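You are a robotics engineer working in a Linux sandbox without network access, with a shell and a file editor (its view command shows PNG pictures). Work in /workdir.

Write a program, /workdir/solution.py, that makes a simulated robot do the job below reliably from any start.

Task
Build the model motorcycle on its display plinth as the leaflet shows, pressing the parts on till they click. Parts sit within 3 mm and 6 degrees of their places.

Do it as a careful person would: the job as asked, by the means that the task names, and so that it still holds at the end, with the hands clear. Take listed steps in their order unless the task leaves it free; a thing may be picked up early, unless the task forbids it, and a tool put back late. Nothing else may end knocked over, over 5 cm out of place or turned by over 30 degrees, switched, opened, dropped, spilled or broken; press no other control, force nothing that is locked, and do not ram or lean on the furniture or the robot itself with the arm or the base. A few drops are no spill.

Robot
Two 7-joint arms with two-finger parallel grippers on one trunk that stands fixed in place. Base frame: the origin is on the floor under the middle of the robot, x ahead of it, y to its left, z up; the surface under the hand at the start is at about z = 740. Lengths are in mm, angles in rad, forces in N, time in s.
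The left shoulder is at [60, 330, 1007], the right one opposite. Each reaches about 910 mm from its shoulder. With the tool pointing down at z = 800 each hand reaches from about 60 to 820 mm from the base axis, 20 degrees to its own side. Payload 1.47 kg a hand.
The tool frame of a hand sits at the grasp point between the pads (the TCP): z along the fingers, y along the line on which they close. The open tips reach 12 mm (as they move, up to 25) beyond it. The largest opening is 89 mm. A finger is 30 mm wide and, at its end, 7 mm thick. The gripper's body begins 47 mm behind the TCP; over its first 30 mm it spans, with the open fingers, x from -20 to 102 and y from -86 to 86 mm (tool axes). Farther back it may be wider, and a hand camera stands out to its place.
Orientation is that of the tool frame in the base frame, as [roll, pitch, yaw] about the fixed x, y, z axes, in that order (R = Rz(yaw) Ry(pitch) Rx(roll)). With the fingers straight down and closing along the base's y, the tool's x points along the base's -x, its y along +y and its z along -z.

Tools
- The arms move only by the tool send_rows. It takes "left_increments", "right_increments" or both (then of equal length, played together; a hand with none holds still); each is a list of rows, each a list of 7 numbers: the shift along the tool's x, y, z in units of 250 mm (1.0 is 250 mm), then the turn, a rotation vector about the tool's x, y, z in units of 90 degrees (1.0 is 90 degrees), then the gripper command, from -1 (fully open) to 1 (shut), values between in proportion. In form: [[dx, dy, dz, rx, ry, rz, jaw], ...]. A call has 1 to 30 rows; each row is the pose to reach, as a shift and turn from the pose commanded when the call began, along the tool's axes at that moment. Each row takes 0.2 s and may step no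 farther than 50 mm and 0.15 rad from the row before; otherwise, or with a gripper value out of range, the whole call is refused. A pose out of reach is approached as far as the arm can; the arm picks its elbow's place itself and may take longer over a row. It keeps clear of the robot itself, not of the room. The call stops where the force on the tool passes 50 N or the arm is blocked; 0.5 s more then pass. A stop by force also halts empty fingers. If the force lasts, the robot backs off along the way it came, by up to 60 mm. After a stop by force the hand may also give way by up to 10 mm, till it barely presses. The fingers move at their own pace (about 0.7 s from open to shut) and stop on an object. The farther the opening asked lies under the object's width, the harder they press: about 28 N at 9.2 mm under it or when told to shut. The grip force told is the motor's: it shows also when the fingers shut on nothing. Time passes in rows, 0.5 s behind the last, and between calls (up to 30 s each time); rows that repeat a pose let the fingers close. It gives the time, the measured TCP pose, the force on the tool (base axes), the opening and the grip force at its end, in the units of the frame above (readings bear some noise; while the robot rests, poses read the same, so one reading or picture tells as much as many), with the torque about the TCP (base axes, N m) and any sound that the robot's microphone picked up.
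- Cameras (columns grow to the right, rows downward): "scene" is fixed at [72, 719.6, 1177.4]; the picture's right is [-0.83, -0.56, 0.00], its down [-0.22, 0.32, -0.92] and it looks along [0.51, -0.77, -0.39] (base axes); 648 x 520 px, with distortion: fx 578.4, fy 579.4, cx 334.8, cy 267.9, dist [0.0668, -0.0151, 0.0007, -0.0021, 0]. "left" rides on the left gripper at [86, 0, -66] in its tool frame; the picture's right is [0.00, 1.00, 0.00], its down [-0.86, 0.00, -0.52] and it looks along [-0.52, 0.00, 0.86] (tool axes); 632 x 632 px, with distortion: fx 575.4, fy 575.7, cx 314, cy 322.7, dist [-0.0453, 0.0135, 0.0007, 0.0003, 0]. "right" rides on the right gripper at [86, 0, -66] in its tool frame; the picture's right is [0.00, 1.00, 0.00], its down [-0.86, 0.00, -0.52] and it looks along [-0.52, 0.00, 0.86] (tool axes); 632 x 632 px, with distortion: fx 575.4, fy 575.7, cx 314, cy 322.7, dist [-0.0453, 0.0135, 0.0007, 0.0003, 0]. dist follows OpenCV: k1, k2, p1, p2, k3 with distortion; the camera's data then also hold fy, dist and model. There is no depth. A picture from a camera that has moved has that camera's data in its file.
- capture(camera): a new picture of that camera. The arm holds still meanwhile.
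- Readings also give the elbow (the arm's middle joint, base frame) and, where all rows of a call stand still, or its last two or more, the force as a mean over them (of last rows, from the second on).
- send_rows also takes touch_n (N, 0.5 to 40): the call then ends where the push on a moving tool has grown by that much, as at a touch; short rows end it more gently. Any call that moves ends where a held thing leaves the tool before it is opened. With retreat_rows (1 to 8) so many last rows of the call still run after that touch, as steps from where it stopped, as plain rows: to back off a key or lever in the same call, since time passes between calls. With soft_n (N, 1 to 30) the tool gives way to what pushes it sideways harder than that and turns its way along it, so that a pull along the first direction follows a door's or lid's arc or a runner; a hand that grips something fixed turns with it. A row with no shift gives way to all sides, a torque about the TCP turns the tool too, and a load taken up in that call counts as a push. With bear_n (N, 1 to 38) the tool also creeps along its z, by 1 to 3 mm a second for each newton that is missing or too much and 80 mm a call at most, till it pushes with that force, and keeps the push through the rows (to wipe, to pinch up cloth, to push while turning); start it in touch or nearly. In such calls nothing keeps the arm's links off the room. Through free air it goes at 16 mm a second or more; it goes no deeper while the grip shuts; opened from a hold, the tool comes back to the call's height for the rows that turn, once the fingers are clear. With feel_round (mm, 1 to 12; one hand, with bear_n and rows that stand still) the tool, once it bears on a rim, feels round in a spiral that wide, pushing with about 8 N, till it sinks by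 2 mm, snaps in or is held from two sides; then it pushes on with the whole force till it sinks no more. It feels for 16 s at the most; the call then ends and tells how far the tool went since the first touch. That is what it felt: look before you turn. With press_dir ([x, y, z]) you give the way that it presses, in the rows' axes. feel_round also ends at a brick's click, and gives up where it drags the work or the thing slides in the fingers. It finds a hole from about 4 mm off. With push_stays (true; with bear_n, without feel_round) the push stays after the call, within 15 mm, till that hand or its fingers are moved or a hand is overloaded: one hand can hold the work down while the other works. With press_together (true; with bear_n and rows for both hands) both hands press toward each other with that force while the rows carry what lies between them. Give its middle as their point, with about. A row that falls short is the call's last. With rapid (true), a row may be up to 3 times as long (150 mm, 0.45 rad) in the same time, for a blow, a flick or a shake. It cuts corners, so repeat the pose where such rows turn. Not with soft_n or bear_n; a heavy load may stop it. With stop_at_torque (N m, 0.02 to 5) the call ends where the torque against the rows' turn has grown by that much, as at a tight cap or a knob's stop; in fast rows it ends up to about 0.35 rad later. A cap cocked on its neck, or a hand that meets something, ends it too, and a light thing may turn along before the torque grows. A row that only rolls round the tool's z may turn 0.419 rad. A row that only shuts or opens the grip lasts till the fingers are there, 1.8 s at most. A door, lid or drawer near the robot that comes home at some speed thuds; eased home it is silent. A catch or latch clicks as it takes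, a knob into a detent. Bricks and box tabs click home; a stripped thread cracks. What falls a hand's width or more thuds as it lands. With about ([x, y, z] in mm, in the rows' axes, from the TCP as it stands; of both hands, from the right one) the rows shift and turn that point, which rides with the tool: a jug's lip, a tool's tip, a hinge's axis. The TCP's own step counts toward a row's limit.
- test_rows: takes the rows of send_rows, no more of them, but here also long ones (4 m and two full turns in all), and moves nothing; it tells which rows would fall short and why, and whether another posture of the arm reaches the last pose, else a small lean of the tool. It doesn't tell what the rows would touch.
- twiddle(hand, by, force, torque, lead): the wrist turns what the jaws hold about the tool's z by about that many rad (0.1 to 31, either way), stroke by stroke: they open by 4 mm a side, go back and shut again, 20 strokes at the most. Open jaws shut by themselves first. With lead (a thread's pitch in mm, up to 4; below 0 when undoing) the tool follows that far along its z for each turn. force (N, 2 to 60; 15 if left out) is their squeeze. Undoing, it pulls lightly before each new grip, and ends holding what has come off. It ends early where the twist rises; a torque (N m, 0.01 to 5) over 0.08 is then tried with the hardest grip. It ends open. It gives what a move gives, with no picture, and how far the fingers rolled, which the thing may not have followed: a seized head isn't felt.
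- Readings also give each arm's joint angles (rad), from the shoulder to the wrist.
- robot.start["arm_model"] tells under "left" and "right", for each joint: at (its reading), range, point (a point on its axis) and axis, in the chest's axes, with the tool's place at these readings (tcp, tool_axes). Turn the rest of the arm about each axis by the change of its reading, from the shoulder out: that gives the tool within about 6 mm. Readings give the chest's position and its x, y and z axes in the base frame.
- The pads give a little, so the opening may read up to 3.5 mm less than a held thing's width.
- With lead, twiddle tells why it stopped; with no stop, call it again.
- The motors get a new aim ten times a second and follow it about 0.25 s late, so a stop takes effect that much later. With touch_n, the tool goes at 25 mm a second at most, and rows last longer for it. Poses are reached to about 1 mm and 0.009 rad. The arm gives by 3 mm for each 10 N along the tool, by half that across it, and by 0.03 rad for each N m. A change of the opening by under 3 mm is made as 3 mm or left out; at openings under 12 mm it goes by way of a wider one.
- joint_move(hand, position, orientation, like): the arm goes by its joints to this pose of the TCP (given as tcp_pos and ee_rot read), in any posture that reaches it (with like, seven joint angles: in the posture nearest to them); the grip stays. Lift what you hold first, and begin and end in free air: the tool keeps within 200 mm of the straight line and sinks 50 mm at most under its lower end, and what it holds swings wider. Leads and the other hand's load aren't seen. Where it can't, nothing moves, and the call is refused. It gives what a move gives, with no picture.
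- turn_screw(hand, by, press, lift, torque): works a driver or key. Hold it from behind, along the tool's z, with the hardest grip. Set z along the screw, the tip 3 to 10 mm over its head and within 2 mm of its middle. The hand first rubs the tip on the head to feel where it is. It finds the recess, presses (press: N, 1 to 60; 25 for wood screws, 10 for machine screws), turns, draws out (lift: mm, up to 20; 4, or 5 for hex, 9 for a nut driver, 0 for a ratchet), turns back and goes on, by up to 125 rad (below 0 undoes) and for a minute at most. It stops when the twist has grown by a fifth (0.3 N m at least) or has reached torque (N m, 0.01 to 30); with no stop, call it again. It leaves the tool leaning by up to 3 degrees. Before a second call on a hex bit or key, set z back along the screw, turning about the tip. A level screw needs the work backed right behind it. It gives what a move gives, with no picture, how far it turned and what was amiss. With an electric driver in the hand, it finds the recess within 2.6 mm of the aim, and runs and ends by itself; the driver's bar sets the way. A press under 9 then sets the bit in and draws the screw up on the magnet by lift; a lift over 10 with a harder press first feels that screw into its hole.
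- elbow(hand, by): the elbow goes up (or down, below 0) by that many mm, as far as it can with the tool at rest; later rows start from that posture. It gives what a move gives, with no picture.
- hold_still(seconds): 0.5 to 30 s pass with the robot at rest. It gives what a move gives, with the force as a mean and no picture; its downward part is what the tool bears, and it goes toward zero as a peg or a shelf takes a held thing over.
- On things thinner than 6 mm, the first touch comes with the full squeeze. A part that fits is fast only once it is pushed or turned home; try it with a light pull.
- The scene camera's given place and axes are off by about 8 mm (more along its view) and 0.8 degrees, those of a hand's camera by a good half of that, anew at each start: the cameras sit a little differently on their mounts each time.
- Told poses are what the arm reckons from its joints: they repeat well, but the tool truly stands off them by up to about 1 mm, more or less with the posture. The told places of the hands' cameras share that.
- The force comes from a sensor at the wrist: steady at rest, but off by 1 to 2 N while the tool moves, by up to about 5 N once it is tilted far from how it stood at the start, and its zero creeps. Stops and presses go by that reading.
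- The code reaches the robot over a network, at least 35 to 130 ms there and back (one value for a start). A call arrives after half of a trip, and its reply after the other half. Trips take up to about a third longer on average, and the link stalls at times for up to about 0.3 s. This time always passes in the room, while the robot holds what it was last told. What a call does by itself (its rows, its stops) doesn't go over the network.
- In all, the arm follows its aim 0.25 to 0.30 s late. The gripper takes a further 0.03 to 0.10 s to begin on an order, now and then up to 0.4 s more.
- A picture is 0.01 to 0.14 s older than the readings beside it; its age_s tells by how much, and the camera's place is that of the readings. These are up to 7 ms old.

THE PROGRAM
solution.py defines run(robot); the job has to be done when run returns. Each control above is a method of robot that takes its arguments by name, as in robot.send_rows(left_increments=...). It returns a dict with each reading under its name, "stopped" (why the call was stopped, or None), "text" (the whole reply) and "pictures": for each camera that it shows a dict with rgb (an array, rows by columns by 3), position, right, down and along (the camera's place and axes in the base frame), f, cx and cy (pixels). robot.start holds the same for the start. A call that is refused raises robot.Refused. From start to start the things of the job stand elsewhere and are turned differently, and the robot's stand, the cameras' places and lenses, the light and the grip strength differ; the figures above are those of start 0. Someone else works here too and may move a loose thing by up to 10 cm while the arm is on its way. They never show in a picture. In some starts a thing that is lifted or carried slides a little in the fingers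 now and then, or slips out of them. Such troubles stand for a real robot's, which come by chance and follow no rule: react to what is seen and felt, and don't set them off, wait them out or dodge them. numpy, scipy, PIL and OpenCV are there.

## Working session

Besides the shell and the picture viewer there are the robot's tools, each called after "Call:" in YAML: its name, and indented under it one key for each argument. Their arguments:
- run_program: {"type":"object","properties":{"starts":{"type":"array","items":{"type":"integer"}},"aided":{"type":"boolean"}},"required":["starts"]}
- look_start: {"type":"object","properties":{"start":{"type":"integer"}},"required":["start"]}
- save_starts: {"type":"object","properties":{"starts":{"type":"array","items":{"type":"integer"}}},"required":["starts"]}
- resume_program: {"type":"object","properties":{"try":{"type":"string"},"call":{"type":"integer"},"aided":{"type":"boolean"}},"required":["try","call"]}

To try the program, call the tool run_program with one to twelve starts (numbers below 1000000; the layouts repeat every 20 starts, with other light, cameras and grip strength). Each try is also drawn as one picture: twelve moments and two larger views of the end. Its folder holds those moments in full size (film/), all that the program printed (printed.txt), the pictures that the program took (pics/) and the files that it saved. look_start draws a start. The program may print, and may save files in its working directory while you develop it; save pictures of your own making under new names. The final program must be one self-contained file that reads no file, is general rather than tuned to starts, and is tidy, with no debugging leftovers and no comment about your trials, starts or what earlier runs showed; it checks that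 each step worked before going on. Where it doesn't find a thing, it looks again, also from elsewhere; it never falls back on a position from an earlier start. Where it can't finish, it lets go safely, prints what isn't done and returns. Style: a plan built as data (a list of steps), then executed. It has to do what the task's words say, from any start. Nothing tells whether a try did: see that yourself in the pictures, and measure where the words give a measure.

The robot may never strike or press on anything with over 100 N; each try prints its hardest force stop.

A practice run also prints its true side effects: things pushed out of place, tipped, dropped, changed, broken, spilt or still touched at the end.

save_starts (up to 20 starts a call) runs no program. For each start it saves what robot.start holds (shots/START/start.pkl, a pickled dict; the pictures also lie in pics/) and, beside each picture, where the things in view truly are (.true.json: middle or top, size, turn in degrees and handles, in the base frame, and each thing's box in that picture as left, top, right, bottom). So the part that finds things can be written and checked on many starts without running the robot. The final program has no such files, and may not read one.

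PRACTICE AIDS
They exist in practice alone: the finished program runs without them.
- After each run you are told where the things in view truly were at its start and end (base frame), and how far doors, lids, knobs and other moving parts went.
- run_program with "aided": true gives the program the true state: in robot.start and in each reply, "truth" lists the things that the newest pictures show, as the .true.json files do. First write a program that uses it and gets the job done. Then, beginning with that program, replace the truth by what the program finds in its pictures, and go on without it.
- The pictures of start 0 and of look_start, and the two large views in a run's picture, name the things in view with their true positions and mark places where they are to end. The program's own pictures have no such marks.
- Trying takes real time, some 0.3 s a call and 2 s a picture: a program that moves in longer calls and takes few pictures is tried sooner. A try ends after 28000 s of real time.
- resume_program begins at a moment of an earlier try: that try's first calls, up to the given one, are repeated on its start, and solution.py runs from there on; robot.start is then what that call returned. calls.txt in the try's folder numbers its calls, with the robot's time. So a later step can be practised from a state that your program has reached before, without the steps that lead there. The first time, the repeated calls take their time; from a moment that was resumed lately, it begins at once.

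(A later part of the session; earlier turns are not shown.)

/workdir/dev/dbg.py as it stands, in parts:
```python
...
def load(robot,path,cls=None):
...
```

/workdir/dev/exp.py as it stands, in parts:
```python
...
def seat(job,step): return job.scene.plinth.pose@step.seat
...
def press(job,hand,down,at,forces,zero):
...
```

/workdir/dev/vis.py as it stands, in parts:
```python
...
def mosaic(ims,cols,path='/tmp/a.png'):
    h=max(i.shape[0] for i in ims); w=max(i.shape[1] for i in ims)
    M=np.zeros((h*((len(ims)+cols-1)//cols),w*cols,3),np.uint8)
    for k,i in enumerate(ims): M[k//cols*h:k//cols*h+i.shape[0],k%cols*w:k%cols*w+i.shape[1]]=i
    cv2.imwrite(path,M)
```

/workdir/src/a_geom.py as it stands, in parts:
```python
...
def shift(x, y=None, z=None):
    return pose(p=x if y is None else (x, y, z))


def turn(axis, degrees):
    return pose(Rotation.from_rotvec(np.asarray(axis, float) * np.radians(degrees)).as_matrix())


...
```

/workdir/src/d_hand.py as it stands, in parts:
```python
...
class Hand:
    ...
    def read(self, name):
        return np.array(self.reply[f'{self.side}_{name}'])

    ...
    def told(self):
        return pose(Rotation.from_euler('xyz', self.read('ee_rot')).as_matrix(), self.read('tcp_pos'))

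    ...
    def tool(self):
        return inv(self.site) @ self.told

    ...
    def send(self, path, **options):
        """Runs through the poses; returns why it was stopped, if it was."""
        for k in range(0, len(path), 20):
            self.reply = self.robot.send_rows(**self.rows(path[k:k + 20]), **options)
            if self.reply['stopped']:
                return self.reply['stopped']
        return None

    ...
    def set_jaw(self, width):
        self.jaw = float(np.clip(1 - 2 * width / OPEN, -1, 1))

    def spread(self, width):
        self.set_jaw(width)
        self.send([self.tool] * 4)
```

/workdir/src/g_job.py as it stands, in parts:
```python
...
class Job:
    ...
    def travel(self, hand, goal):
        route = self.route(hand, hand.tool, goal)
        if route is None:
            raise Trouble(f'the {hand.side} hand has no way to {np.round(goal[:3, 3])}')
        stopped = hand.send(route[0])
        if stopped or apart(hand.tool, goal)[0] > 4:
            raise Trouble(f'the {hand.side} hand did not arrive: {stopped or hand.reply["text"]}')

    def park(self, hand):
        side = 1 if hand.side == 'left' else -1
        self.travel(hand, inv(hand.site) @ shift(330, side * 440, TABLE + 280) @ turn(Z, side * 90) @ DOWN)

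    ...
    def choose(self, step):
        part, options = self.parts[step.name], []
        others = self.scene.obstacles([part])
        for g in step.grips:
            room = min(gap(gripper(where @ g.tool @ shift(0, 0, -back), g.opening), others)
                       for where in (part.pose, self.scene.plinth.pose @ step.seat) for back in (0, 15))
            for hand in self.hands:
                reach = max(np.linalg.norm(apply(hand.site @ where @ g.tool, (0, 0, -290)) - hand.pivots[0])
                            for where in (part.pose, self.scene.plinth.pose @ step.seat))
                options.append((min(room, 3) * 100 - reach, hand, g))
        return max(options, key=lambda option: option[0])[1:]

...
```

Call:
resume_program:
  try: "008_start1"
  call: 25

```text
start 1: the program ran to its end; ended at 719 s after 461 calls; force stops 0; side effects: none; picture: runs/009_start1/film.png
truly, at the start (base frame, mm): wide wheel middle [598.0, 208.0, 799.0], turned -86.0 degrees; narrow wheel middle [643.0, -430.0, 799.0], turned -86.0 degrees; finned cylinder middle [464.0, -307.0, 765.0], turned -86.0 degrees; finned cylinder middle [402.0, -311.0, 765.0], turned -86.0 degrees; pillion pad middle [392.0, 154.0, 752.0], turned -86.0 degrees; leather pannier middle [322.0, 244.0, 764.0], turned -86.0 degrees; leather pannier middle [329.0, 150.0, 764.0], turned -86.0 degrees; main frame middle [430.0, -12.0, 796.0], turned -86.0 degrees; engine block middle [449.0, -218.0, 771.0], turned -86.0 degrees; twin exhaust middle [348.0, -38.0, 778.0], turned -86.0 degrees; frame backbone middle [499.0, -458.0, 785.0], turned -86.0 degrees; rear fender middle [483.0, 205.0, 776.0], turned -86.0 degrees; painted tank middle [362.0, -213.0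, 760.0], turned -86.0 degrees; rider saddle middle [385.0, 253.0, 752.0], turned -86.0 degrees; front fork middle [572.0, -465.0, 807.0], turned -86.0 degrees; round headlamp middle [395.0, -397.0, 771.0], turned -86.0 degrees
truly, at the end (base frame, mm): wide wheel middle [552.0, 20.0, 815.0], turned -86.0 degrees; narrow wheel middle [571.0, -251.0, 815.0], turned -86.0 degrees; finned cylinder middle [561.0, -103.0, 844.0], turned -88.0 degrees; finned cylinder middle [564.0, -148.0, 844.0], turned -89.0 degrees; pillion pad middle [555.0, 11.0, 884.0], turned -86.0 degrees; leather pannier middle [514.0, 22.0, 846.0], turned -87.0 degrees; leather pannier middle [593.0, 26.0, 846.0], turned -86.0 degrees; main frame middle [557.0, -86.0, 833.0], turned -87.0 degrees; engine block middle [562.0, -107.0, 813.0], turned -86.0 degrees; twin exhaust middle [530.0, -75.0, 820.0], turned -86.0 degrees; frame backbone middle [563.0, -126.0, 887.0], turned -86.0 degrees; rear fender middle [554.0, 19.0, 854.0], turned -87.0 degrees; painted tank middle [563.0, -137.0, 899.0], turned -86.0 degrees; rider saddle middle [558.0, -50.0, 872.0], turned -86.0 degrees; front fork middle [570.0, -240.0, 866.0], turned -86.0 degrees; round headlamp middle [569.0, -228.0, 905.0], turned -87.0 degrees
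  0.08 -0.05] w 55.9 g 27.5
  press 6 [-0.07  0.66 -1.52  0.01 -0.1  -0.03] F [-0.77  0.21  3.25] M [-0.09  0.02 -0.02] 55.9
  press 12 [-0.68  1.   -2.62  0.01 -0.22 -0.03] F [-1.44 -0.34  5.01] M [-0.17  0.05 -0.05] 55.9
  press 17 [-0.84  1.28 -3.13  0.13 -0.45 -0.02] F [-1.28 -0.27  8.81] M [-0.19  0.08 -0.06] 55.9
  press 22 [-1.06  1.3  -3.43  0.13 -0.74  0.04] F [-1.86 -0.54 12.56] M [-0.27  0.21 -0.06] 55.9
  press 27 [-1.02  1.58 -3.84  0.24 -1.14 -0.01] F [-2.04 -1.4  17.39] M [-0.41  0.3  -0.07] 55.9
  press 32 [-0.99  2.15 -4.76  0.53 -1.14  0.11] F [-1.33  0.7  21.13] M [-0.32  0.31 -0.04] 55.9
  press 36 [-1.08  3.62 -5.99  0.81 -1.02  0.1 ] F [-1.42  1.38 25.2 ] M [-0.16  0.29 -0.07] 55.9
eased [-1.51  3.06 -6.19  0.99 -1.36  0.28] F [ 3.5 -0.2 17. ] M [-0.44 -0.03  0.06] w 55.9 g 27.9
after [ 0.17  0.31  0.02  0.69  0.19 -0.26] 0.78 plinth [ 0.39  1.56 -0.17]
== saved left pannier call 458
##### pillion pad left cam [-1.  0.  0.]
picked F [ 0.7 -0.5 -0.2] M [ 0.04  0.1  -0.03] w 32.0 g 28.5 rel [-0.41  0.13 -0.22  0.11  0.37 -0.03] 0.92
inhand [ 0.    0.08 -0.19 -0.15 -0.27  0.16] 0.85 plinth [ 0.47  1.91 -0.07] at [ 0.66 -0.33 29.36  0.26 -0.45 -0.15]
inhand [ 0.03 -0.01 -0.05 -0.04  0.14  0.11] 0.82 plinth [ 0.39  1.81 -0.11] at [-0.35 -0.3  16.5   0.44  0.38 -0.21]
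low [-0.18  0.67  8.11 -0.14 -0.03 -0.21]
== saved pillion pad_hover call 470
   call 472 send_rows {'touch_n': 4} {'stopped': 'stopped in row 3 (left hand): the force on the tool changed by as much as w'}
touch [-0.22  0.09  0.61 -0.14 -0.03 -0.21] F [ 0.3 -0.4  0.5] M [ 0.02  0.05 -0.03] w 32.0 g 27.7
  press 6 [-0.33 -0.17  0.31 -0.08 -0.25 -0.21] F [-0.45  0.64  2.81] M [-0.02  0.01 -0.02] 32.0
  press 12 [-0.76  0.21 -0.29  0.03 -0.37 -0.21] F [-1.63  0.19  5.38] M [-0.05  0.03 -0.03] 32.0
  press 17 [-1.23  0.4  -0.99  0.15 -0.43 -0.1 ] F [-2.75 -0.04  8.92] M [-0.07  0.1  -0.05] 32.0
  press 22 [-1.16  0.71 -1.19  0.15 -0.77 -0.21] F [-3.38 -1.83 14.23] M [-0.17  0.2  -0.05] 32.0
  press 27 [-1.24  0.75 -1.29  0.44 -0.83 -0.1 ] F [-3.22 -0.59 18.66] M [-0.13  0.2  -0.04] 32.0
  press 32 [-1.49  0.74 -1.59  0.62 -0.94 -0.21] F [-2.79 -0.91 23.14] M [-0.07  0.23 -0.05] 32.0
  press 36 [-1.44  0.9  -1.68  0.96 -1.05 -0.21] F [-2.14 -0.78 26.91] M [-0.01  0.2  -0.04] 32.0
eased [-1.67  0.44 -1.59  1.02 -1.05 -0.1 ] F [ 2.9 -1.2 16.7] M [-0.13 -0.06  0.02] w 32.0 g 27.8
after [-0.29  0.39  0.69  0.05 -0.59 -0.2 ] 0.87 plinth [ 0.38  1.71 -0.43]
== saved pillion pad call 486
```

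```bash
cd /workdir/runs/009_start1; grep -v "== saved\|touch_n\|^eased\|^inhand" printed.txt | sed -E 's/ M \[[^]]*\]//; s/ +/ /g' | cut -c1-130 | awk '/press/{if($2==6||$2==17||$2==27) next} {print}'
```

```text
##### wide wheel left cam [-1. 0. 0.]
picked F [ 0.2 -0.1 -1. ] w 29.9 g 28.4 rel [-0.49 0.13 0.22 -0.12 -0.03 -0.09] 0.94
low [ 0.42 0. 7.53 0.16 0.1 -0.07]
touch [ 0.48 0.37 -0.16 -0.02 -0.41 -0.07] F [-0.1 -0.3 0.2] w 29.9 g 27.6
after [ 0.3 0.3 -0.96 0.13 0.16 -0.03] 0.79 plinth [-0.68 0.2 0.04]
##### frame right cam [-1. 0. 0.]
picked F [ 0. 0.1 -0.6] w 47.6 g 27.4 rel [-0.42 0.46 1.41 0.14 -0.12 -0.09] 0.89
low [-0.14 0.46 14.85 0.16 0.39 0.24]
touch [-0.01 0.39 1.26 0.09 -0.07 -0.28] F [ 0. -0.3 0.3] w 47.6 g 27.8
 press 12 [ 0.37 0.38 1.06 0.22 -0.07 -0.17] F [-1.63 0.07 7.38] 47.6
 press 22 [-0.29 0.6 0.13 0.33 -0.18 -0.28] F [-1.49 -1.56 16.36] 47.6
 call 71 send_rows {} {'heard': 'snap'}
 press 32 [-0.46 0.53 -0.55 0.39 0.39 -0.28] F [-0.49 -2.7 25.81] 47.6
after [ 0.3 0.11 -0.74 0.12 -0.01 -0.27] 0.87 plinth [0.3 0.32 0. ]
##### engine right cam [-1. 0. 0.]
picked F [ 0. 0.2 -0.5] w 46.0 g 27.7 rel [-0.01 0.42 0.2 -0.35 -0.01 0.05] 0.73
low [-0.09 -0.03 15.2 -0.03 -0.35 -0.17]
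touch [ 0.14 0.26 1.91 0.2 0.16 -0.06] F [ 2.5 -0.1 -0.2] w 46.0 g 27.9
 press 12 [-0.04 0.67 1.6 0.37 0.16 -0.06] F [-0.07 -0.22 7.38] 46.0
 press 22 [-0.12 0.81 1.44 0.49 0.33 0.05] F [ 0.63 -2.33 16.16] 46.0
 call 98 send_rows {} {'heard': 'snap'}
 press 32 [ 0.09 0.7 0.26 0.78 0.44 -0.18] F [ 0.05 -3.2 25.06] 46.0
after [ 0.27 -0.04 0.61 -0.03 -0.09 -0.01] 0.8 plinth [ 0.48 0.16 -0.09]
##### rear cylinder right cam [-1. 0. 0.]
picked F [0.1 0.2 0. ] w 26.5 g 27.8 rel [ 0.19 -0.12 0.42 0.15 0.07 0.03] 0.81
low [ 0.05 -0.17 15.12 -0.11 -0.13 -0.02]
touch [ 0.94 -0.02 10.78 -0.11 -0.24 -0.02] F [ 0.4 -0.4 1.1] w 26.5 g 27.8
 call 120 send_rows {'bear_n': 10, 'feel_round': 3} {'stopped': 'stopped in row 3 (right hand): it sank and bears again, or is hel
felt [ 1.92 0.2 -0.74 0.49 -0.76 -0.16] 887, -1.92]
the right tool went since the first touch: [-0.4, -4.8, -10.0]
chest position: [0.0, -0.2, 1007.0]
chest axes: [[1.0, 0.0, 0.0], [0.0, 1.0, 0.0], [0.0, 0.0, 1.0]]
stopped in row 3 (right hand): it sank and bears again, or is held from two sides; the commanded pose is now the measured one
 press 12 [ 2.01 0.32 -0.78 0.66 -0.76 -0.16] F [-2.04 -0.97 4.85] 26.5
 press 22 [ 2.06 0.43 -0.91 0.95 -0.76 -0.18] F [-4.8 -1.43 14.07] 26.5
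 press 32 [ 1.83 0.57 -1.26 1.16 -0.35 -0.08] F [-8.57 -0.4 22.84] 26.5
 press 36 [ 2.22 0.88 -1.48 1.5 -0.12 -0.1 ] F [-10.46 -1.63 27.75] 26.8
after [-0. -0.16 0.74 -0.07 -0.04 -0.04] 0.84 plinth [ 1.27 0.44 -0.17]
##### front cylinder right cam [-1. 0. 0.]
picked F [ 0.3 0.2 -0.1] w 26.5 g 27.8 rel [ 0.2 0.37 0.53 0.4 -0.07 0.3 ] 0.76
low [ 0.38 0.17 15.74 0.06 -0.07 0.35]
touch [ 0.4 -0.24 -0.25 0.14 -0.07 -0.13] F [0.3 0.1 0.2] w 26.5 g 28.1
 press 12 [ 0.4 -0.09 -0.28 0.07 -0.19 -0.23] F [ 2.54 -2.13 8.1 ] 26.5
 press 22 [ 0.3 0.2 -0.45 0.3 -0.24 -0.23] F [ 6.79 -3.06 17.33] 26.5
 press 32 [ 0.2 0.9 -1.04 0.55 -0.3 -0.13] F [ 9.27 -3.68 24.23] 26.8
 press 36 [-0.07 0.99 -1.27 0.66 0.04 -0.14] F [10.63 -3.46 29.63] 26.8
after [ 0.58 -0.2 0.16 -0.13 0.22 -0.16] 0.8 plinth [ 0.51 0.47 -0.07]
##### exhaust right cam [0.25 0.97 0. ]
picked F [ 0.1 0.4 -0.3] w 5.7 g 26.7 rel [-0.59 0.27 0.23 -0.28 0.41 -0.22] 0.67
low [-0.2 -0.44 7.94 0.01 -0.25 -0.01]
touch [-0.39 -0.33 7.94 0.01 -0.25 -0.01] F [0. 0.4 0.4] w 5.7 g 26.8
 call 178 send_rows {'bear_n': 10, 'feel_round': 3} {'stopped': 'stopped in row 3 (right hand): it sank and bears again, or is hel
felt [ 1.23 0.95 3.95 -1.9 -0.66 -0.97] 3.491]
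the right tool went since the first touch: [2.6, -1.1, -3.9]
chest position: [-0.0, 0.0, 1006.9]
chest axes: [[1.0, 0.0001, 0.0], [-0.0001, 1.0, 0.0], [0.0, 0.0, 1.0]]
stopped in row 3 (right hand): it sank and bears again, or is held from two sides; the commanded pose is now the measured one
 press 12 [ 1.2 0.99 3.58 -1.74 -0.53 -0.97] F [ 0.55 -3.57 6.15] 5.7
 press 22 [ 1.33 1.11 3.4 -1.6 -0.45 -0.97] F [-0.03 -3.56 16.54] 5.7
 call 183 send_rows {} {'heard': 'snap'}
after [0.19 0.11 0.63 0.54 0.35 1.34] 0.77 plinth [ 0.45 1.23 -0.25]
##### backbone right cam [-1. 0. 0.]
picked F [ 0.4 0.1 -0.2] w 14.0 g 28.0 rel [-0.39 0.49 -0.01 0.27 0.05 0.03] 0.88
low [ 0.4 0.5 8.23 0.01 -0.15 -0.39]
touch [ 0.17 0.23 0.45 0.13 -0.04 0.01] F [ 0.2 -0.1 -0.1] w 14.0 g 28.2
 press 12 [ 0.07 0.24 0.35 0.13 -0.04 0.01] F [-0.37 -0.23 6.6 ] 14.0
 press 22 [ 0.14 0.66 0.17 0.35 0.02 -0.1 ] F [ 0.4 -3.19 17.04] 14.0
 call 211 send_rows {} {'heard': 'snap'}
 press 32 [ 0.12 0.85 -1.07 0.81 0.25 -0.1 ] F [ 0.34 -3.84 25.98] 14.0
after [-0.13 -0.19 -0.12 -0.12 0.48 -0.27] 0.85 plinth [0.44 0.84 0.03]
##### fender left cam [-1. 0. 0.]
picked F [ 0.5 -0.1 -0.3] w 35.9 g 28.1 rel [ 0.29 -0.21 0.51 0.25 -0.52 -0.32] 0.84
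low [-0.08 -0.43 7.9 0.11 0.13 0.06]
touch [ 0.8 0.04 0.75 -0. -0.27 0.05] F [ 0.3 -0.6 0.9] w 35.9 g 27.9
 press 12 [ 0.79 0.07 0.45 0.11 -0.27 -0. ] F [ 0.57 -0.39 6.43] 35.9
 press 22 [ 0.96 0.46 0.23 0.28 -0.5 0.06] F [-0.18 -0.24 13.88] 35.9
 press 32 [ 1.89 1.22 -0.12 0.79 -0.96 -0.11] F [-1.03 -1.65 23.81] 35.9
 call 241 send_rows {} {'heard': 'snap'}
 press 36 [ 1.57 1.3 -1.62 1.02 -0.96 -0.1 ] F [-1.64 -1.48 26.1 ] 35.9
after [ 0.6 0.61 -0.55 0.15 0.1 -0.18] 0.84 plinth [-0.58 1.41 0.01]
##### saddle left cam [-1. 0. 0.]
picked F [ 0. -0.1 0.1] w 49.9 g 27.5 rel [-0.76 -0.35 1.03 0.22 -0.24 -0.16] 0.93
low [-0.27 0.44 8.08 0.15 0.13 0.11]
touch [ 0.39 -0.08 1.08 0.15 0.13 0.11] F [ 0.3 -0.4 0.4] w 49.9 g 27.9
 press 12 [ 0.42 -0.05 0.92 0.2 -0.15 0.11] F [ 0.27 -0.31 5.13] 49.9
 call 266 send_rows {} {'heard': 'snap'}
 press 22 [ 0.31 -0.19 -0.58 0.32 -0.15 0.11] F [-0.94 -1.59 12.81] 49.9
after [ 0.19 -0.09 0.18 -0.03 0.2 0.02] 0.79 plinth [ 0.06 1.53 -0.22]
##### tank right cam [-1. 0. 0.]
picked F [ 0.6 0.1 -0.6] w 55.1 g 28.0 rel [-0.47 -0.62 -0.32 0.29 -0.06 -0.14] 0.76
low [ 0.42 -0.07 8.36 -0.33 -0.3 0.04]
touch [-0.83 0.78 1.13 -0.16 0.21 0.04] F [0.2 0.4 0.6] w 55.1 g 27.9
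 press 12 [-0.84 0.86 0.73 0.25 0.21 -0.07] F [ 0.35 -0.56 7.28] 55.1
 press 22 [-0.49 0.8 -0.05 0.48 0.33 0.1 ] F [-0.03 -2.44 16.04] 55.1
 call 294 send_rows {} {'heard': 'snap'}
after [-0.45 0.11 -0.01 0.33 -1.19 0.03] 0.87 plinth [ 0.58 1.1 -0.09]
##### narrow wheel right cam [-1. 0. 0.]
picked F [ 0.8 0.2 -1. ] w 23.7 g 28.1 rel [-0.15 -0.3 0.62 -0.27 0.11 0.02] 0.92
low [ 1.98 0.03 7.27 0.05 0.06 -0.13]
touch [ 0.35 0.66 -0.33 -0.07 -0.12 -0.01] F [0.6 0.2 0.1] w 23.7 g 27.9
after [ 0.57 -0.13 -0.55 0.09 -0.08 -0.06] 0.9 plinth [0.22 0.94 0.01]
##### fork right cam [-1. 0. 0.]
picked F [ 0.9 0.3 -0.4] w 45.5 g 28.3 rel [-0.63 -0.71 -0.43 -0.29 0.43 -0.13] 0.76
low [-0.57 -0.1 7.87 0.14 0.05 0.05]
touch [-0.03 0.03 0.03 -0.26 0.12 0.06] F [0.2 0.1 0.5] w 45.5 g 27.8
 press 12 [-0.26 0.31 -0.45 -0.09 0.23 -0.06] F [ 0.79 -0.54 6.95] 45.5
 press 22 [-0.51 0.75 -0.86 0.15 0.4 0.05] F [ 0.24 -2.33 16.46] 45.5
 call 341 send_rows {} {'heard': 'snap'}
after [ 0.2 -0.35 -0.45 -0.04 -0.02 -0.21] 0.83 plinth [0.08 0.85 0.07]
##### lamp right cam [-1. 0. 0.]
picked F [ 0.8 0.5 -0.3] w 27.6 g 28.2 rel [ 0.72 -0.34 0.91 0.17 -0.1 0.37] 0.58
low [-0.2 0.26 8.05 -0.26 -0.17 -0.07]
touch [-0.49 0.05 4.08 -0.16 0.06 -0.07] F [-0.6 0.8 -0.8] w 27.6 g 27.7
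 call 363 send_rows {'bear_n': 10, 'feel_round': 3} {'the right tool went since the first touch': [-2.0, 0.5, -0.2]}
felt [-0.64 -0.96 0.65 0.36 -0.16 -2.36] 1.895, 0.372, 1.091, -1.705]
right_elbow: [159.2, -227.8, 1268.9]
right joints allow a turn about the tool's z of: [5.236, -1.396]
the right tool went since the first touch: [-2.0, 0.5, -0.2]
chest position: [-0.1, -0.1, 1006.9]
chest axes: [[1.0, 0.0, 0.0002], [0.0, 1.0, 0.0], [-0.0002, 0.0, 1.0]]
 press 12 [-0.58 -1.11 0.63 0.43 -0.39 -1.56] F [0.91 0.75 8.99] 27.6
 press 22 [ 0.71 -0.62 -0.67 0.65 -0.33 -1.61] F [ 1.59 -0.32 15.73] 27.6
 call 369 send_rows {} {'heard': 'pop'}
 press 32 [ 2.07 -0.01 -2.17 1.06 -0.38 -1.61] F [ 2.68 -0.24 23.87] 27.6
after [ 0.03 0.35 1.17 0.88 0.12 -1.25] 0.83 plinth [-0.14 0.59 -0.23]
##### handlebar right cam [0. 1. 0.]
picked F [ 0.7 0.5 -0.3] w 10.4 g 28.1 rel [-0.14 -0.28 0.14 -0.2 0.21 0.08] 0.8
low [-0.35 0.21 7.7 -0.07 -0.05 -0.53]
touch [ 0.28 0.67 0.8 0.17 0.41 -0.01] F [0.5 0.3 0.3] w 10.4 g 27.8
 press 12 [ 0.76 0.34 0.31 0.34 0.41 -0.13] F [ 1.01 -0.14 6.44] 10.4
 press 22 [ 1.18 0.86 -0.09 0.74 0.41 -0.19] F [ 1.29 -1.25 16.33] 10.4
 call 395 send_rows {} {'heard': 'snap'}
after [ 0.38 0.1 0.13 0.29 0.07 -0.61] 0.83 plinth [ 0.08 1.31 -0.13]
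##### right pannier left cam [0. 1. 0.]
picked F [ 0.3 -0.1 -0.3] w 55.9 g 27.2 rel [ 0.82 -0.23 0.2 0.23 -0.35 -0.27] 0.77
low [-0.43 0.3 8.59 0.15 0.22 0.04]
touch [-0.36 -0.45 -1.05 -0.32 -0.3 0.05] F [ 0.9 -0.2 1.8] w 55.9 g 27.6
 press 12 [-0.23 -0.51 -1.53 -0.09 -0.53 0.05] F [-1.2 -0.69 6.59] 55.9
 press 22 [-0.26 -0.19 -1.78 0.42 -0.99 0.06] F [-2.8 -2.92 15.19] 55.9
 press 32 [-0.59 -0.46 -3.04 0.94 -0.99 -0.06] F [-3.03 -3.45 24.2 ] 55.9
 press 36 [-0.86 -1.41 -4.04 1. -0.99 -0. ] F [-3.09 -5.07 27.67] 55.9
after [-0.07 -0.28 -0.54 -0.6 0.02 -0.2 ] 0.75 plinth [ 0.68 2.11 -0.25]
##### left pannier left cam [0. 1. 0.]
picked F [ 0.3 -0.2 0. ] w 55.9 g 28.0 rel [-0.19 -0.12 0.03 -0.02 0.18 -0.1 ] 0.76
low [ 0.12 -0.52 7.86 0.24 -0.04 -0.04]
touch [ 0. 0.78 -1.41 -0.1 -0.04 -0.04] F [-0.1 0.7 3.6] w 55.9 g 27.5
 press 12 [-0.68 1. -2.62 0.01 -0.22 -0.03] F [-1.44 -0.34 5.01] 55.9
 press 22 [-1.06 1.3 -3.43 0.13 -0.74 0.04] F [-1.86 -0.54 12.56] 55.9
 press 32 [-0.99 2.15 -4.76 0.53 -1.14 0.11] F [-1.33 0.7 21.13] 55.9
 press 36 [-1.08 3.62 -5.99 0.81 -1.02 0.1 ] F [-1.42 1.38 25.2 ] 55.9
after [ 0.17 0.31 0.02 0.69 0.19 -0.26] 0.78 plinth [ 0.39 1.56 -0.17]
##### pillion pad left cam [-1. 0. 0.]
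picked F [ 0.7 -0.5 -0.2] w 32.0 g 28.5 rel [-0.41 0.13 -0.22 0.11 0.37 -0.03] 0.92
low [-0.18 0.67 8.11 -0.14 -0.03 -0.21]
touch [-0.22 0.09 0.61 -0.14 -0.03 -0.21] F [ 0.3 -0.4 0.5] w 32.0 g 27.7
 press 12 [-0.76 0.21 -0.29 0.03 -0.37 -0.21] F [-1.63 0.19 5.38] 32.0
 press 22 [-1.16 0.71 -1.19 0.15 -0.77 -0.21] F [-3.38 -1.83 14.23] 32.0
 press 32 [-1.49 0.74 -1.59 0.62 -0.94 -0.21] F [-2.79 -0.91 23.14] 32.0
 press 36 [-1.44 0.9 -1.68 0.96 -1.05 -0.21] F [-2.14 -0.78 26.91] 32.0
after [-0.29 0.39 0.69 0.05 -0.59 -0.2 ] 0.87 plinth [ 0.38 1.71 -0.43]
```

View /workdir/runs/009_start1/film.png

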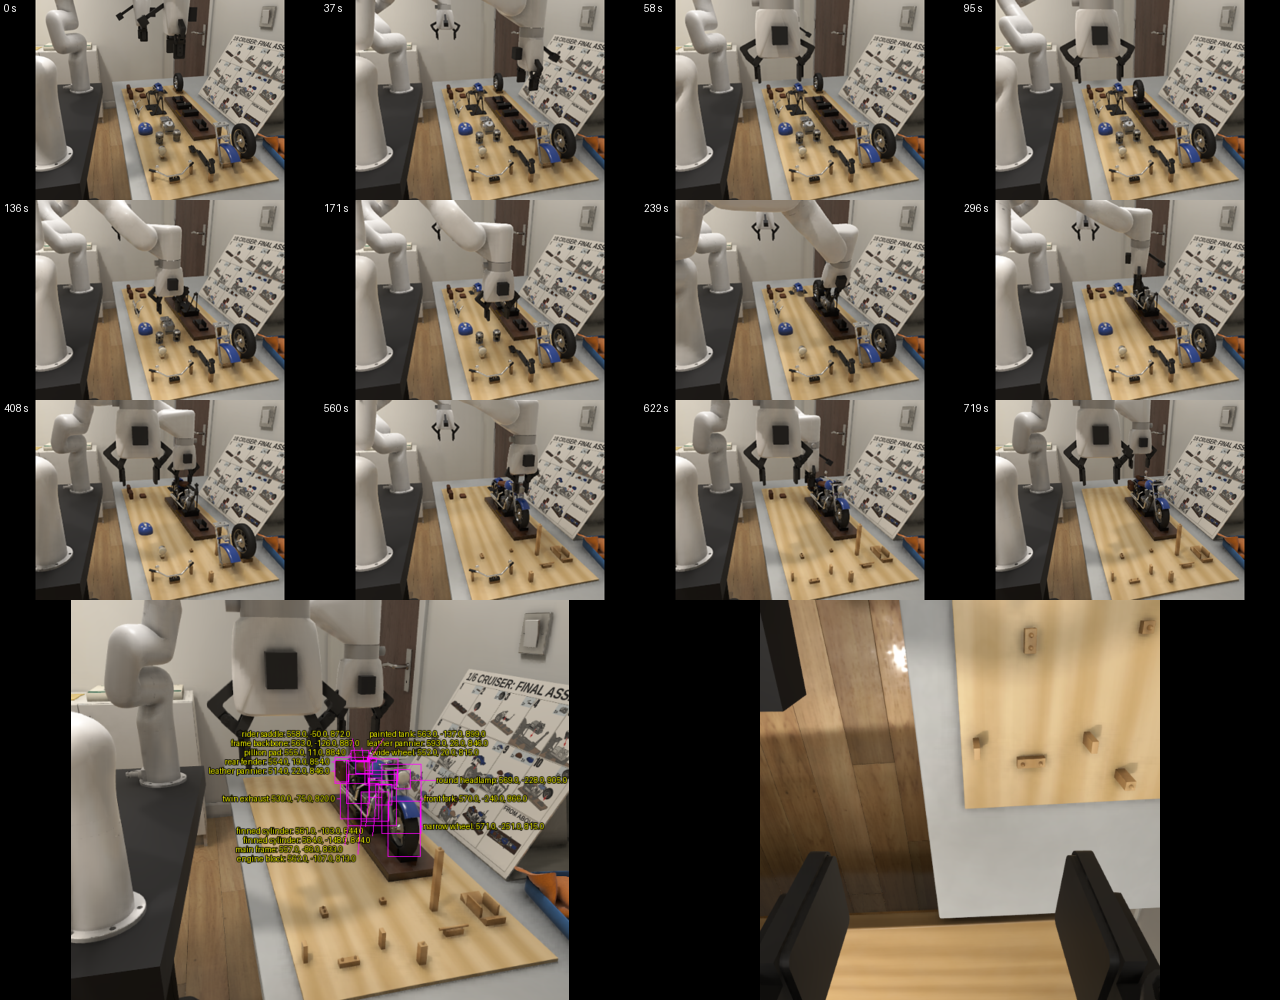

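```bash
cd /workdir; cat >> dev/exp.py <<'E'
def pull(job,step,back=True,top=12):
    part=job.parts[step.name]; hand,g=job.choose(step); S=seat(job,step); up=S[:3,2]; print('##### pull',step.name,hand.side)
    for o in job.hands:
        if o is not hand and np.abs(o.told[1,3])<400: job.park(o)
    hand.set_jaw(g.opening); job.travel(hand,S@g.tool@shift(0,0,-65)); hand.go(S@g.tool@shift(0,0,-6),12); hand.go(S@g.tool); hand.send([hand.tool]*3); zero=hand.read('mean force')
    hand.spread(0); z0=hand.tool[:3,3]@up; out=[]
    for k in range(top):
        hand.send([shift(up*0.9)@hand.tool]*3); F=hand.site[:3,:3].T@(hand.read('mean force')-zero); z=hand.tool[:3,3]@up-z0; out.append((round(z,1).item(),round(F@up,1).item()))
        if z>2.5 and abs(F@up)<2: break
    print('pull',out)
    at=lambda: round(hand.tool[:3,3]@up-z0,2)
    hand.go(shift(-up*(at()+2))@hand.tool,2,touch_n=4); hand.send([hand.tool]*3)
    press(job,hand,-up,at,(12,22,30,36,42,42),zero)
    hand.send([shift(up*5)@hand.tool]*3); hand.spread(g.opening); hand.go(shift(up*60)@hand.tool,15)
E
cat > solution.py <<'E'
import sys; sys.path.insert(0,'/workdir/dev')
from exp import *
def run(robot):
    job=load(robot,'/workdir/runs/009_start1/st_pillion pad.pkl'); S={s.name:s for s in PLAN}
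    for k in ('pillion pad','right pannier','saddle','tank','handlebar','lamp'):
        job.parts[k].pose=S[k].seat; job.parts[k].place
        p=job.parts[k]; pull(job,S[k])
E
sed -i 's/for where in (part.pose, self.scene.plinth.pose @ step.seat)/for where in (part.place, self.scene.plinth.pose @ step.seat)/' src/g_job.py; tail -2 runs/009_start1/calls.txt; head -3 runs/009_start1/calls.txt
```

```text
485 719.4 s send_rows
486 719.5 s capture
1 7.0 s send_rows
2 11.1 s send_rows
3 11.1 s capture
```

Call:
resume_program:
  try: "009_start1"
  call: 486

```text
start 1: the program ran to its end; ended at 915 s after 134 calls; force stops 0; side effects: none; picture: runs/010_start1/film.png
truly, at the start (base frame, mm): wide wheel middle [598.0, 208.0, 799.0], turned -86.0 degrees; narrow wheel middle [643.0, -430.0, 799.0], turned -86.0 degrees; finned cylinder middle [464.0, -307.0, 765.0], turned -86.0 degrees; finned cylinder middle [402.0, -311.0, 765.0], turned -86.0 degrees; pillion pad middle [392.0, 154.0, 752.0], turned -86.0 degrees; leather pannier middle [322.0, 244.0, 764.0], turned -86.0 degrees; leather pannier middle [329.0, 150.0, 764.0], turned -86.0 degrees; main frame middle [430.0, -12.0, 796.0], turned -86.0 degrees; engine block middle [449.0, -218.0, 771.0], turned -86.0 degrees; twin exhaust middle [348.0, -38.0, 778.0], turned -86.0 degrees; frame backbone middle [499.0, -458.0, 785.0], turned -86.0 degrees; rear fender middle [483.0, 205.0, 776.0], turned -86.0 degrees; painted tank middle [362.0, -213.0, 760.0], turned -86.0 degrees; rider saddle middle [385.0, 253.0, 752.0], turned -86.0 degrees; front fork middle [572.0, -465.0, 807.0], turned -86.0 degrees; round headlamp middle [395.0, -397.0, 771.0], turned -86.0 degrees
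truly, at the end (base frame, mm): wide wheel middle [554.0, 21.0, 815.0], turned -86.0 degrees; narrow wheel middle [572.0, -251.0, 815.0], turned -86.0 degrees; finned cylinder middle [562.0, -103.0, 844.0], turned -88.0 degrees; finned cylinder middle [565.0, -147.0, 844.0], turned -89.0 degrees; pillion pad middle [554.0, 11.0, 884.0], turned -86.0 degrees; leather pannier middle [513.0, 22.0, 846.0], turned -86.0 degrees; leather pannier middle [593.0, 27.0, 846.0], turned -86.0 degrees; main frame middle [558.0, -86.0, 833.0], turned -86.0 degrees; engine block middle [563.0, -107.0, 813.0], turned -86.0 degrees; twin exhaust middle [530.0, -75.0, 820.0], turned -86.0 degrees; frame backbone middle [563.0, -126.0, 887.0], turned -86.0 degrees; rear fender middle [554.0, 19.0, 854.0], turned -86.0 degrees; painted tank middle [564.0, -137.0, 899.0], turned -86.0 degrees; rider saddle middle [558.0, -49.0, 872.0], turned -86.0 degrees; front fork middle [571.0, -240.0, 866.0], turned -86.0 degrees; round headlamp middle [570.0, -228.0, 905.0], turned -85.0 degrees
 [-3.87 -5.04 24.48] M [-0.08 -0.05 -0.03] 55.9
  press 42 -4.7 F [-3.48 -5.64 30.35] M [ 0.08 -0.07  0.01] 55.9
  press 42 -10.9 F [-1.5  -2.48 25.56] M [-0.18 -0.19  0.01] 55.9
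##### pull saddle right
pull [(0.1, 0.8), (0.4, -1.6), (1.6, -2.4), (2.5, -2.5), (2.4, -2.5), (4.0, -2.4), (4.9, -2.4), (6.0, -2.5), (6.0, -2.4), (7.4, -2.6), (8.4, -2.7), (9.3, -3.2)]
  press 12 -0.2 F [-0.09  0.22  5.68] M [-0.2   0.07  0.04] 49.9
  press 22 -1.2 F [-0.78 -0.32 11.1 ] M [-0.12  0.18  0.02] 49.9
  press 30 -1.3 F [ 0.37 -0.69 18.87] M [-0.09  0.21  0.03] 49.9
  press 36 -1.7 F [ 1.29 -1.61 26.01] M [-0.06  0.18  0.04] 49.9
  press 42 -5.3 F [ 1.01 -0.82 28.44] M [0.   0.03 0.02] 49.9
  press 42 -9.2 F [ 0.72  0.87 28.5 ] M [-0.02  0.06  0.03] 49.9
##### pull tank right
pull [(0.6, 0.0), (0.9, -0.4), (1.6, -1.8), (2.6, -3.4), (3.6, -3.6), (4.8, -3.5), (4.8, -3.0), (5.8, -3.3), (6.6, -3.9), (7.4, -3.8), (8.4, -3.7), (9.3, -4.0)]
  press 12 0.1 F [2.65 0.18 5.76] M [-0.06  0.12  0.  ] 55.1
  press 22 -0.1 F [ 2.93 -1.79 14.36] M [-0.16  0.29  0.01] 55.1
  press 30 -1.0 F [ 4.08 -2.58 21.09] M [-0.26  0.38  0.  ] 55.1
  press 36 -1.4 F [ 3.01 -1.44 26.73] M [-0.33  0.43 -0.02] 55.1
  press 42 -1.8 F [ 3.49 -3.36 32.94] M [-0.32  0.21 -0.06] 55.6
  press 42 -8.3 F [ 0.84  2.32 25.99] M [-0.19 -0.06  0.03] 55.6
##### pull handlebar right
pull [(0.7, -0.1), (1.1, -1.4), (1.9, -1.1), (2.6, -1.9)]
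   call 591 send_rows {'touch_n': 4} {'stopped': 'stopped in row 3 (right hand): the force on the tool changed by as much as '}
  press 12 1.0 F [ 1.86 -0.81  4.83] M [-0.02  0.12  0.05] 10.4
  press 22 0.0 F [ 3.87 -1.82 12.21] M [-0.08  0.2   0.09] 10.4
  press 30 -0.4 F [ 4.03 -2.63 19.27] M [-0.15  0.19  0.1 ] 10.4
  press 36 -1.1 F [ 3.51 -1.55 26.59] M [-0.16  0.07  0.07] 10.4
  press 42 -1.7 F [ 3.52 -2.04 32.09] M [-0.13  0.02  0.08] 10.4
  press 42 -2.0 F [ 3.05 -1.95 35.78] M [-0.1   0.03  0.06] 10.4
##### pull lamp right
pull [(1.0, -0.0), (2.2, -0.2), (2.8, -0.2)]
   call 610 send_rows {'touch_n': 4} {'stopped': 'stopped in row 3 (right hand): the force on the tool changed by as much as '}
  press 12 -1.1 F [1.32 0.37 5.  ] M [0.01 0.1  0.  ] 27.6
  press 22 -1.9 F [ 2.59 -0.93 12.4 ] M [-0.05  0.13  0.01] 27.6
  press 30 -2.9 F [ 4.56 -2.43 20.55] M [-0.12  0.15  0.03] 27.6
  press 36 -3.7 F [ 4.99 -1.47 25.49] M [-0.17  0.14  0.02] 27.6
  press 42 -6.1 F [ 4.11 -0.22 30.59] M [-0.2   0.01  0.01] 27.6
  press 42 -9.1 F [ 2.88  0.62 29.96] M [-0.19 -0.02  0.01] 27.6
```

```bash
cd /workdir/runs/010_start1; head -22 printed.txt | sed -E 's/ M \[[^]]*\]//; s/ +/ /g' | cut -c1-200; python - <<'E'
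import sys; sys.path.insert(0,'/workdir/dev')
import cv2,glob,vis
fs=sorted(glob.glob('/workdir/runs/009_start1/o*.jpg')); sel=[f for f in fs if 'lamp' in f or 'rear_cyl' in f]
vis.mosaic([cv2.resize(cv2.imread(f),None,fx=.62,fy=.62,interpolation=cv2.INTER_AREA) for f in sel],3,'/tmp/a.png'); print(sel)
E
```

```text
##### pull pillion pad left
pull [(1.4, -0.1), (2.1, -0.0), (3.2, -0.1)]
 call 495 send_rows {'touch_n': 4} {'stopped': 'stopped in row 3 (left hand): the force on the tool changed by as much as w'}
 press 12 -0.4 F [-0.47 0.14 4.15] 32.0
 press 22 -1.5 F [-2.56 -0.41 9.6 ] 32.0
 press 30 -1.7 F [-3.34 -1.94 17.26] 32.0
 press 36 -2.3 F [-2.34 -1.41 23.89] 32.0
 press 42 -2.5 F [-3.32 -2.21 29.22] 32.0
 press 42 -7.9 F [-0.92 -0.54 26.81] 32.0
##### pull right pannier left
pull [(1.2, -0.1), (2.2, -0.3), (3.3, -0.3)]
 press 12 -1.6 F [-1.5 -1.38 5.55] 55.9
 press 22 -1.9 F [-1.74 -2.36 11.72] 55.9
 press 30 -2.5 F [-4.23 -4.49 19.58] 55.9
 press 36 -2.9 F [-3.87 -5.04 24.48] 55.9
 press 42 -4.7 F [-3.48 -5.64 30.35] 55.9
 press 42 -10.9 F [-1.5 -2.48 25.56] 55.9
##### pull saddle right
pull [(0.1, 0.8), (0.4, -1.6), (1.6, -2.4), (2.5, -2.5), (2.4, -2.5), (4.0, -2.4), (4.9, -2.4), (6.0, -2.5), (6.0, -2.4), (7.4, -2.6), (8.4, -2.7), (9.3, -3.2)]
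 press 12 -0.2 F [-0.09 0.22 5.68] 49.9
 press 22 -1.2 F [-0.78 -0.32 11.1 ] 49.9
 press 30 -1.3 F [ 0.37 -0.69 18.87] 49.9
['/workdir/runs/009_start1/o010_rear_cylinder.jpg', '/workdir/runs/009_start1/o011_rear_cylinder.jpg', '/workdir/runs/009_start1/o012_rear_cylinder_after.jpg', '/workdir/runs/009_start1/o037_lamp.jpg', '/workdir/runs/009_start1/o038_lamp.jpg', '/workdir/runs/009_start1/o039_lamp_after.jpg']
```

View /tmp/a.png

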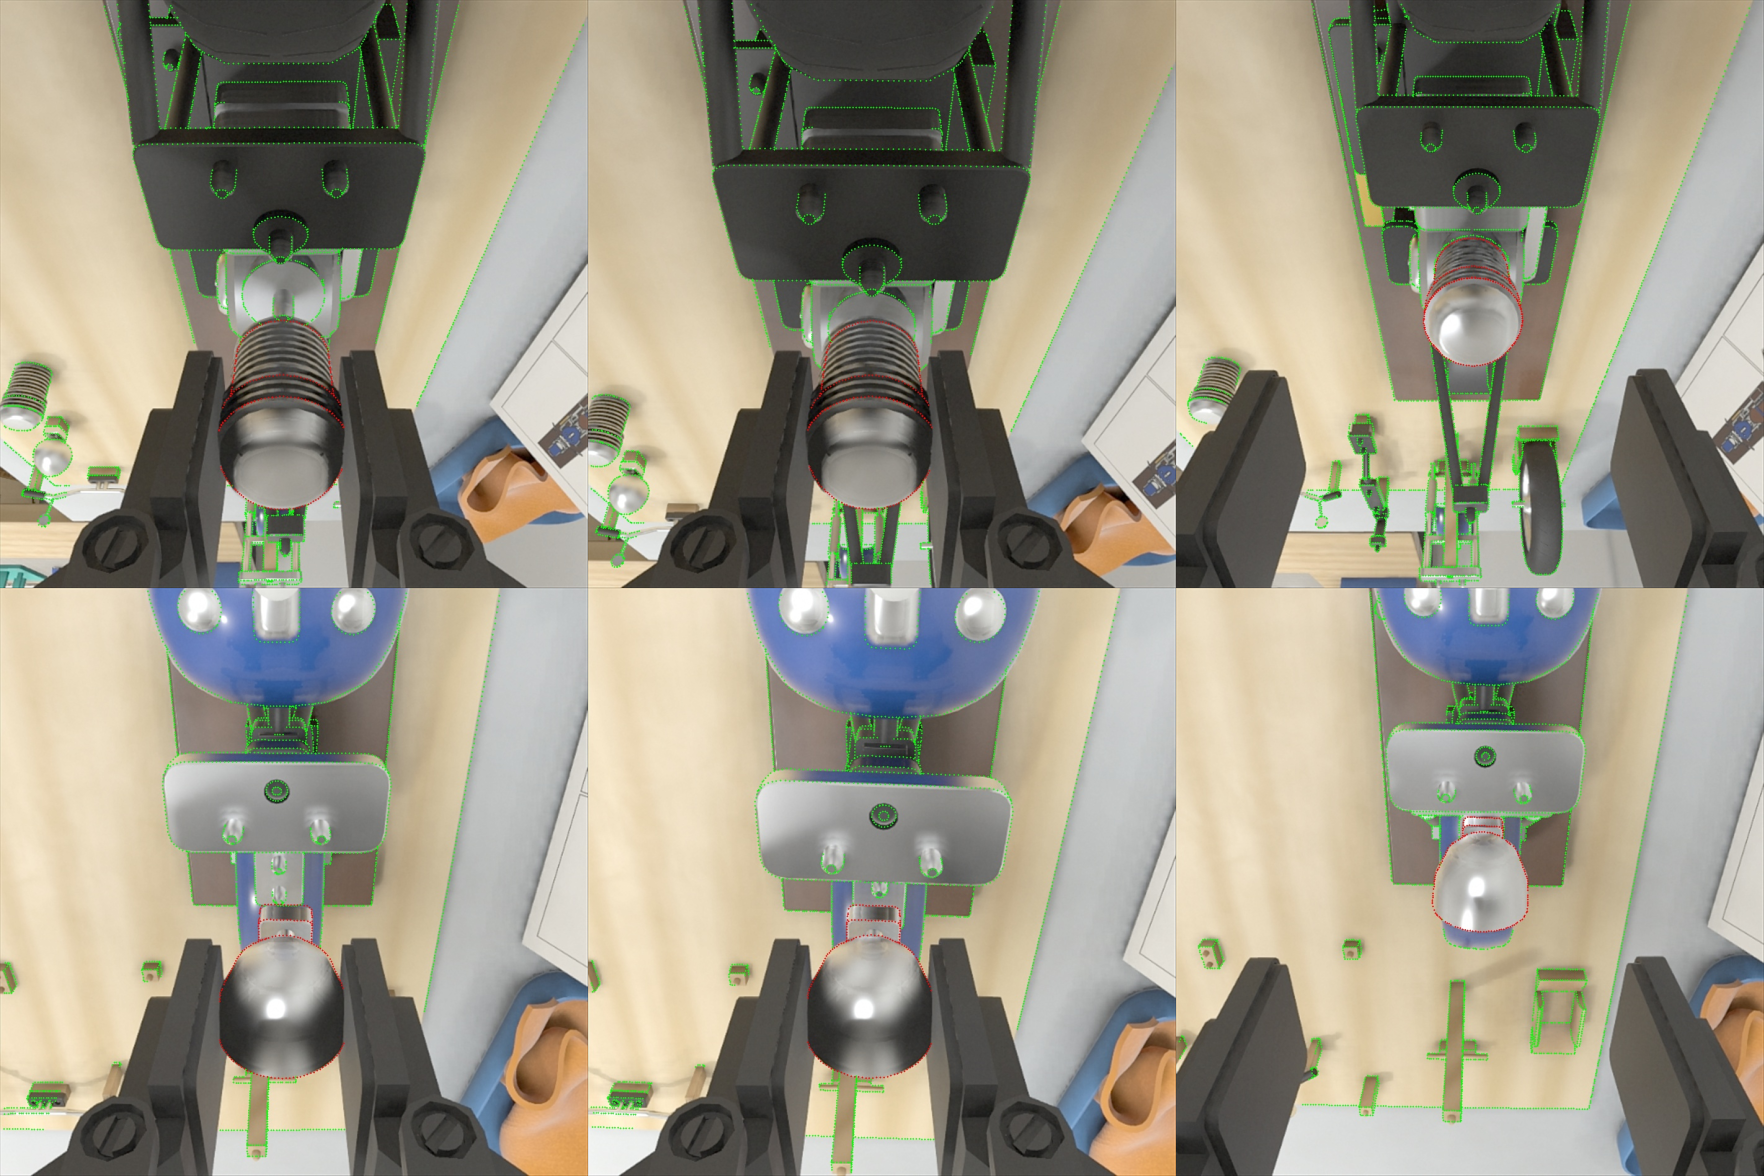

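```bash
cd /workdir/runs/005_start1/pics; python - <<'E'
import sys; sys.path.insert(0,'/workdir/dev')
import cv2,glob,vis
fs=sorted(glob.glob('*.png'))[3:]
vis.mosaic([cv2.resize(cv2.imread(f),None,fx=.3,fy=.3,interpolation=cv2.INTER_AREA)[::-1,::-1] for f in fs],5,'/tmp/a.png'); print(fs)
E
```

```text
['005_left.png', '007_left.png', '009_left.png', '012_left.png', '014_left.png', '016_left.png', '019_left.png', '021_left.png', '023_left.png', '028_right.png', '031_right.png', '033_right.png', '035_right.png', '038_right.png', '040_right.png']
```

View /tmp/a.png

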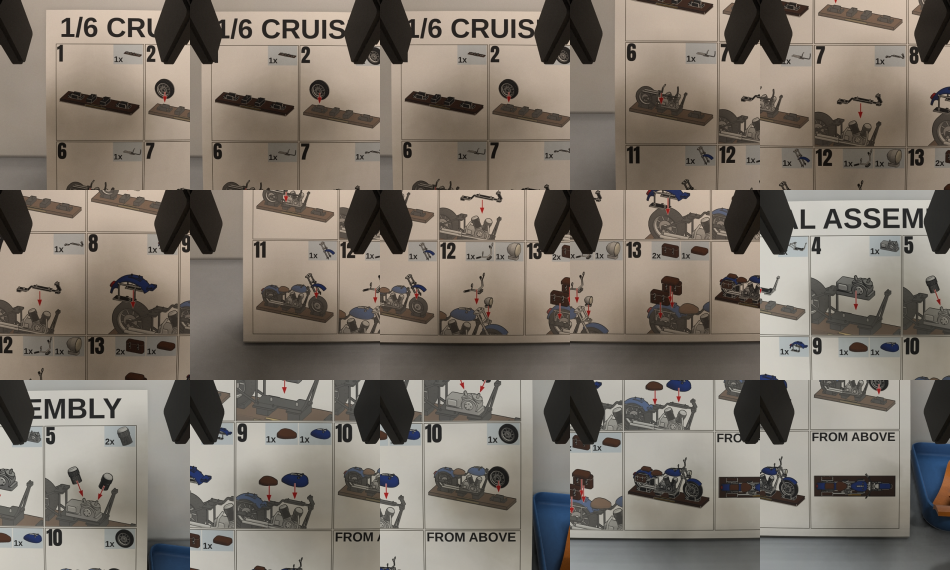

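```bash
cd /workdir; cat >> dev/exp.py <<'E'
def poke(job,step,point,forces=(12,22,30,38,44,48,48),yaw=0):
    part=job.parts[step.name]; hand,g=job.choose(step); S=seat(job,step); up=S[:3,2]; print('##### poke',step.name,hand.side)
    for o in job.hands:
        if o is not hand and np.abs(o.told[1,3])<400: job.park(o)
    T=S@shift(point)@turn(Z,yaw)@DOWN@shift(0,0,-tip(0))
    hand.set_jaw(0); job.travel(hand,T@shift(0,0,-40)); hand.go(T@shift(0,0,-5),12); hand.send([hand.tool]*3); zero=hand.read('mean force')
    at=lambda: tw(inv(T)@hand.tool)
    hand.go(T@shift(0,0,4),3,touch_n=4); hand.send([hand.tool]*3); print('touch',at())
    press(job,hand,-up,at,forces,zero)
    hand.go(shift(up*60)@hand.tool,10)
E
cat > solution.py <<'E'
import sys; sys.path.insert(0,'/workdir/dev')
from exp import *
def run(robot):
    job=load(robot,'/workdir/runs/009_start1/st_pillion pad.pkl'); S={s.name:s for s in PLAN}
    poke(job,S['pillion pad'],(8,0,12))
    poke(job,S['right pannier'],(0,0,38))
    poke(job,S['lamp'],(6,0,41.8))
    poke(job,S['saddle'],(5,0,12.3))
    poke(job,S['tank'],(-5,0,27))
E
grep "saved.*cyl" runs/009_start1/printed.txt
```

```text
== saved rear cylinder_hover call 116
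== saved rear cylinder call 133
== saved front cylinder_hover call 145
== saved front cylinder call 161
```

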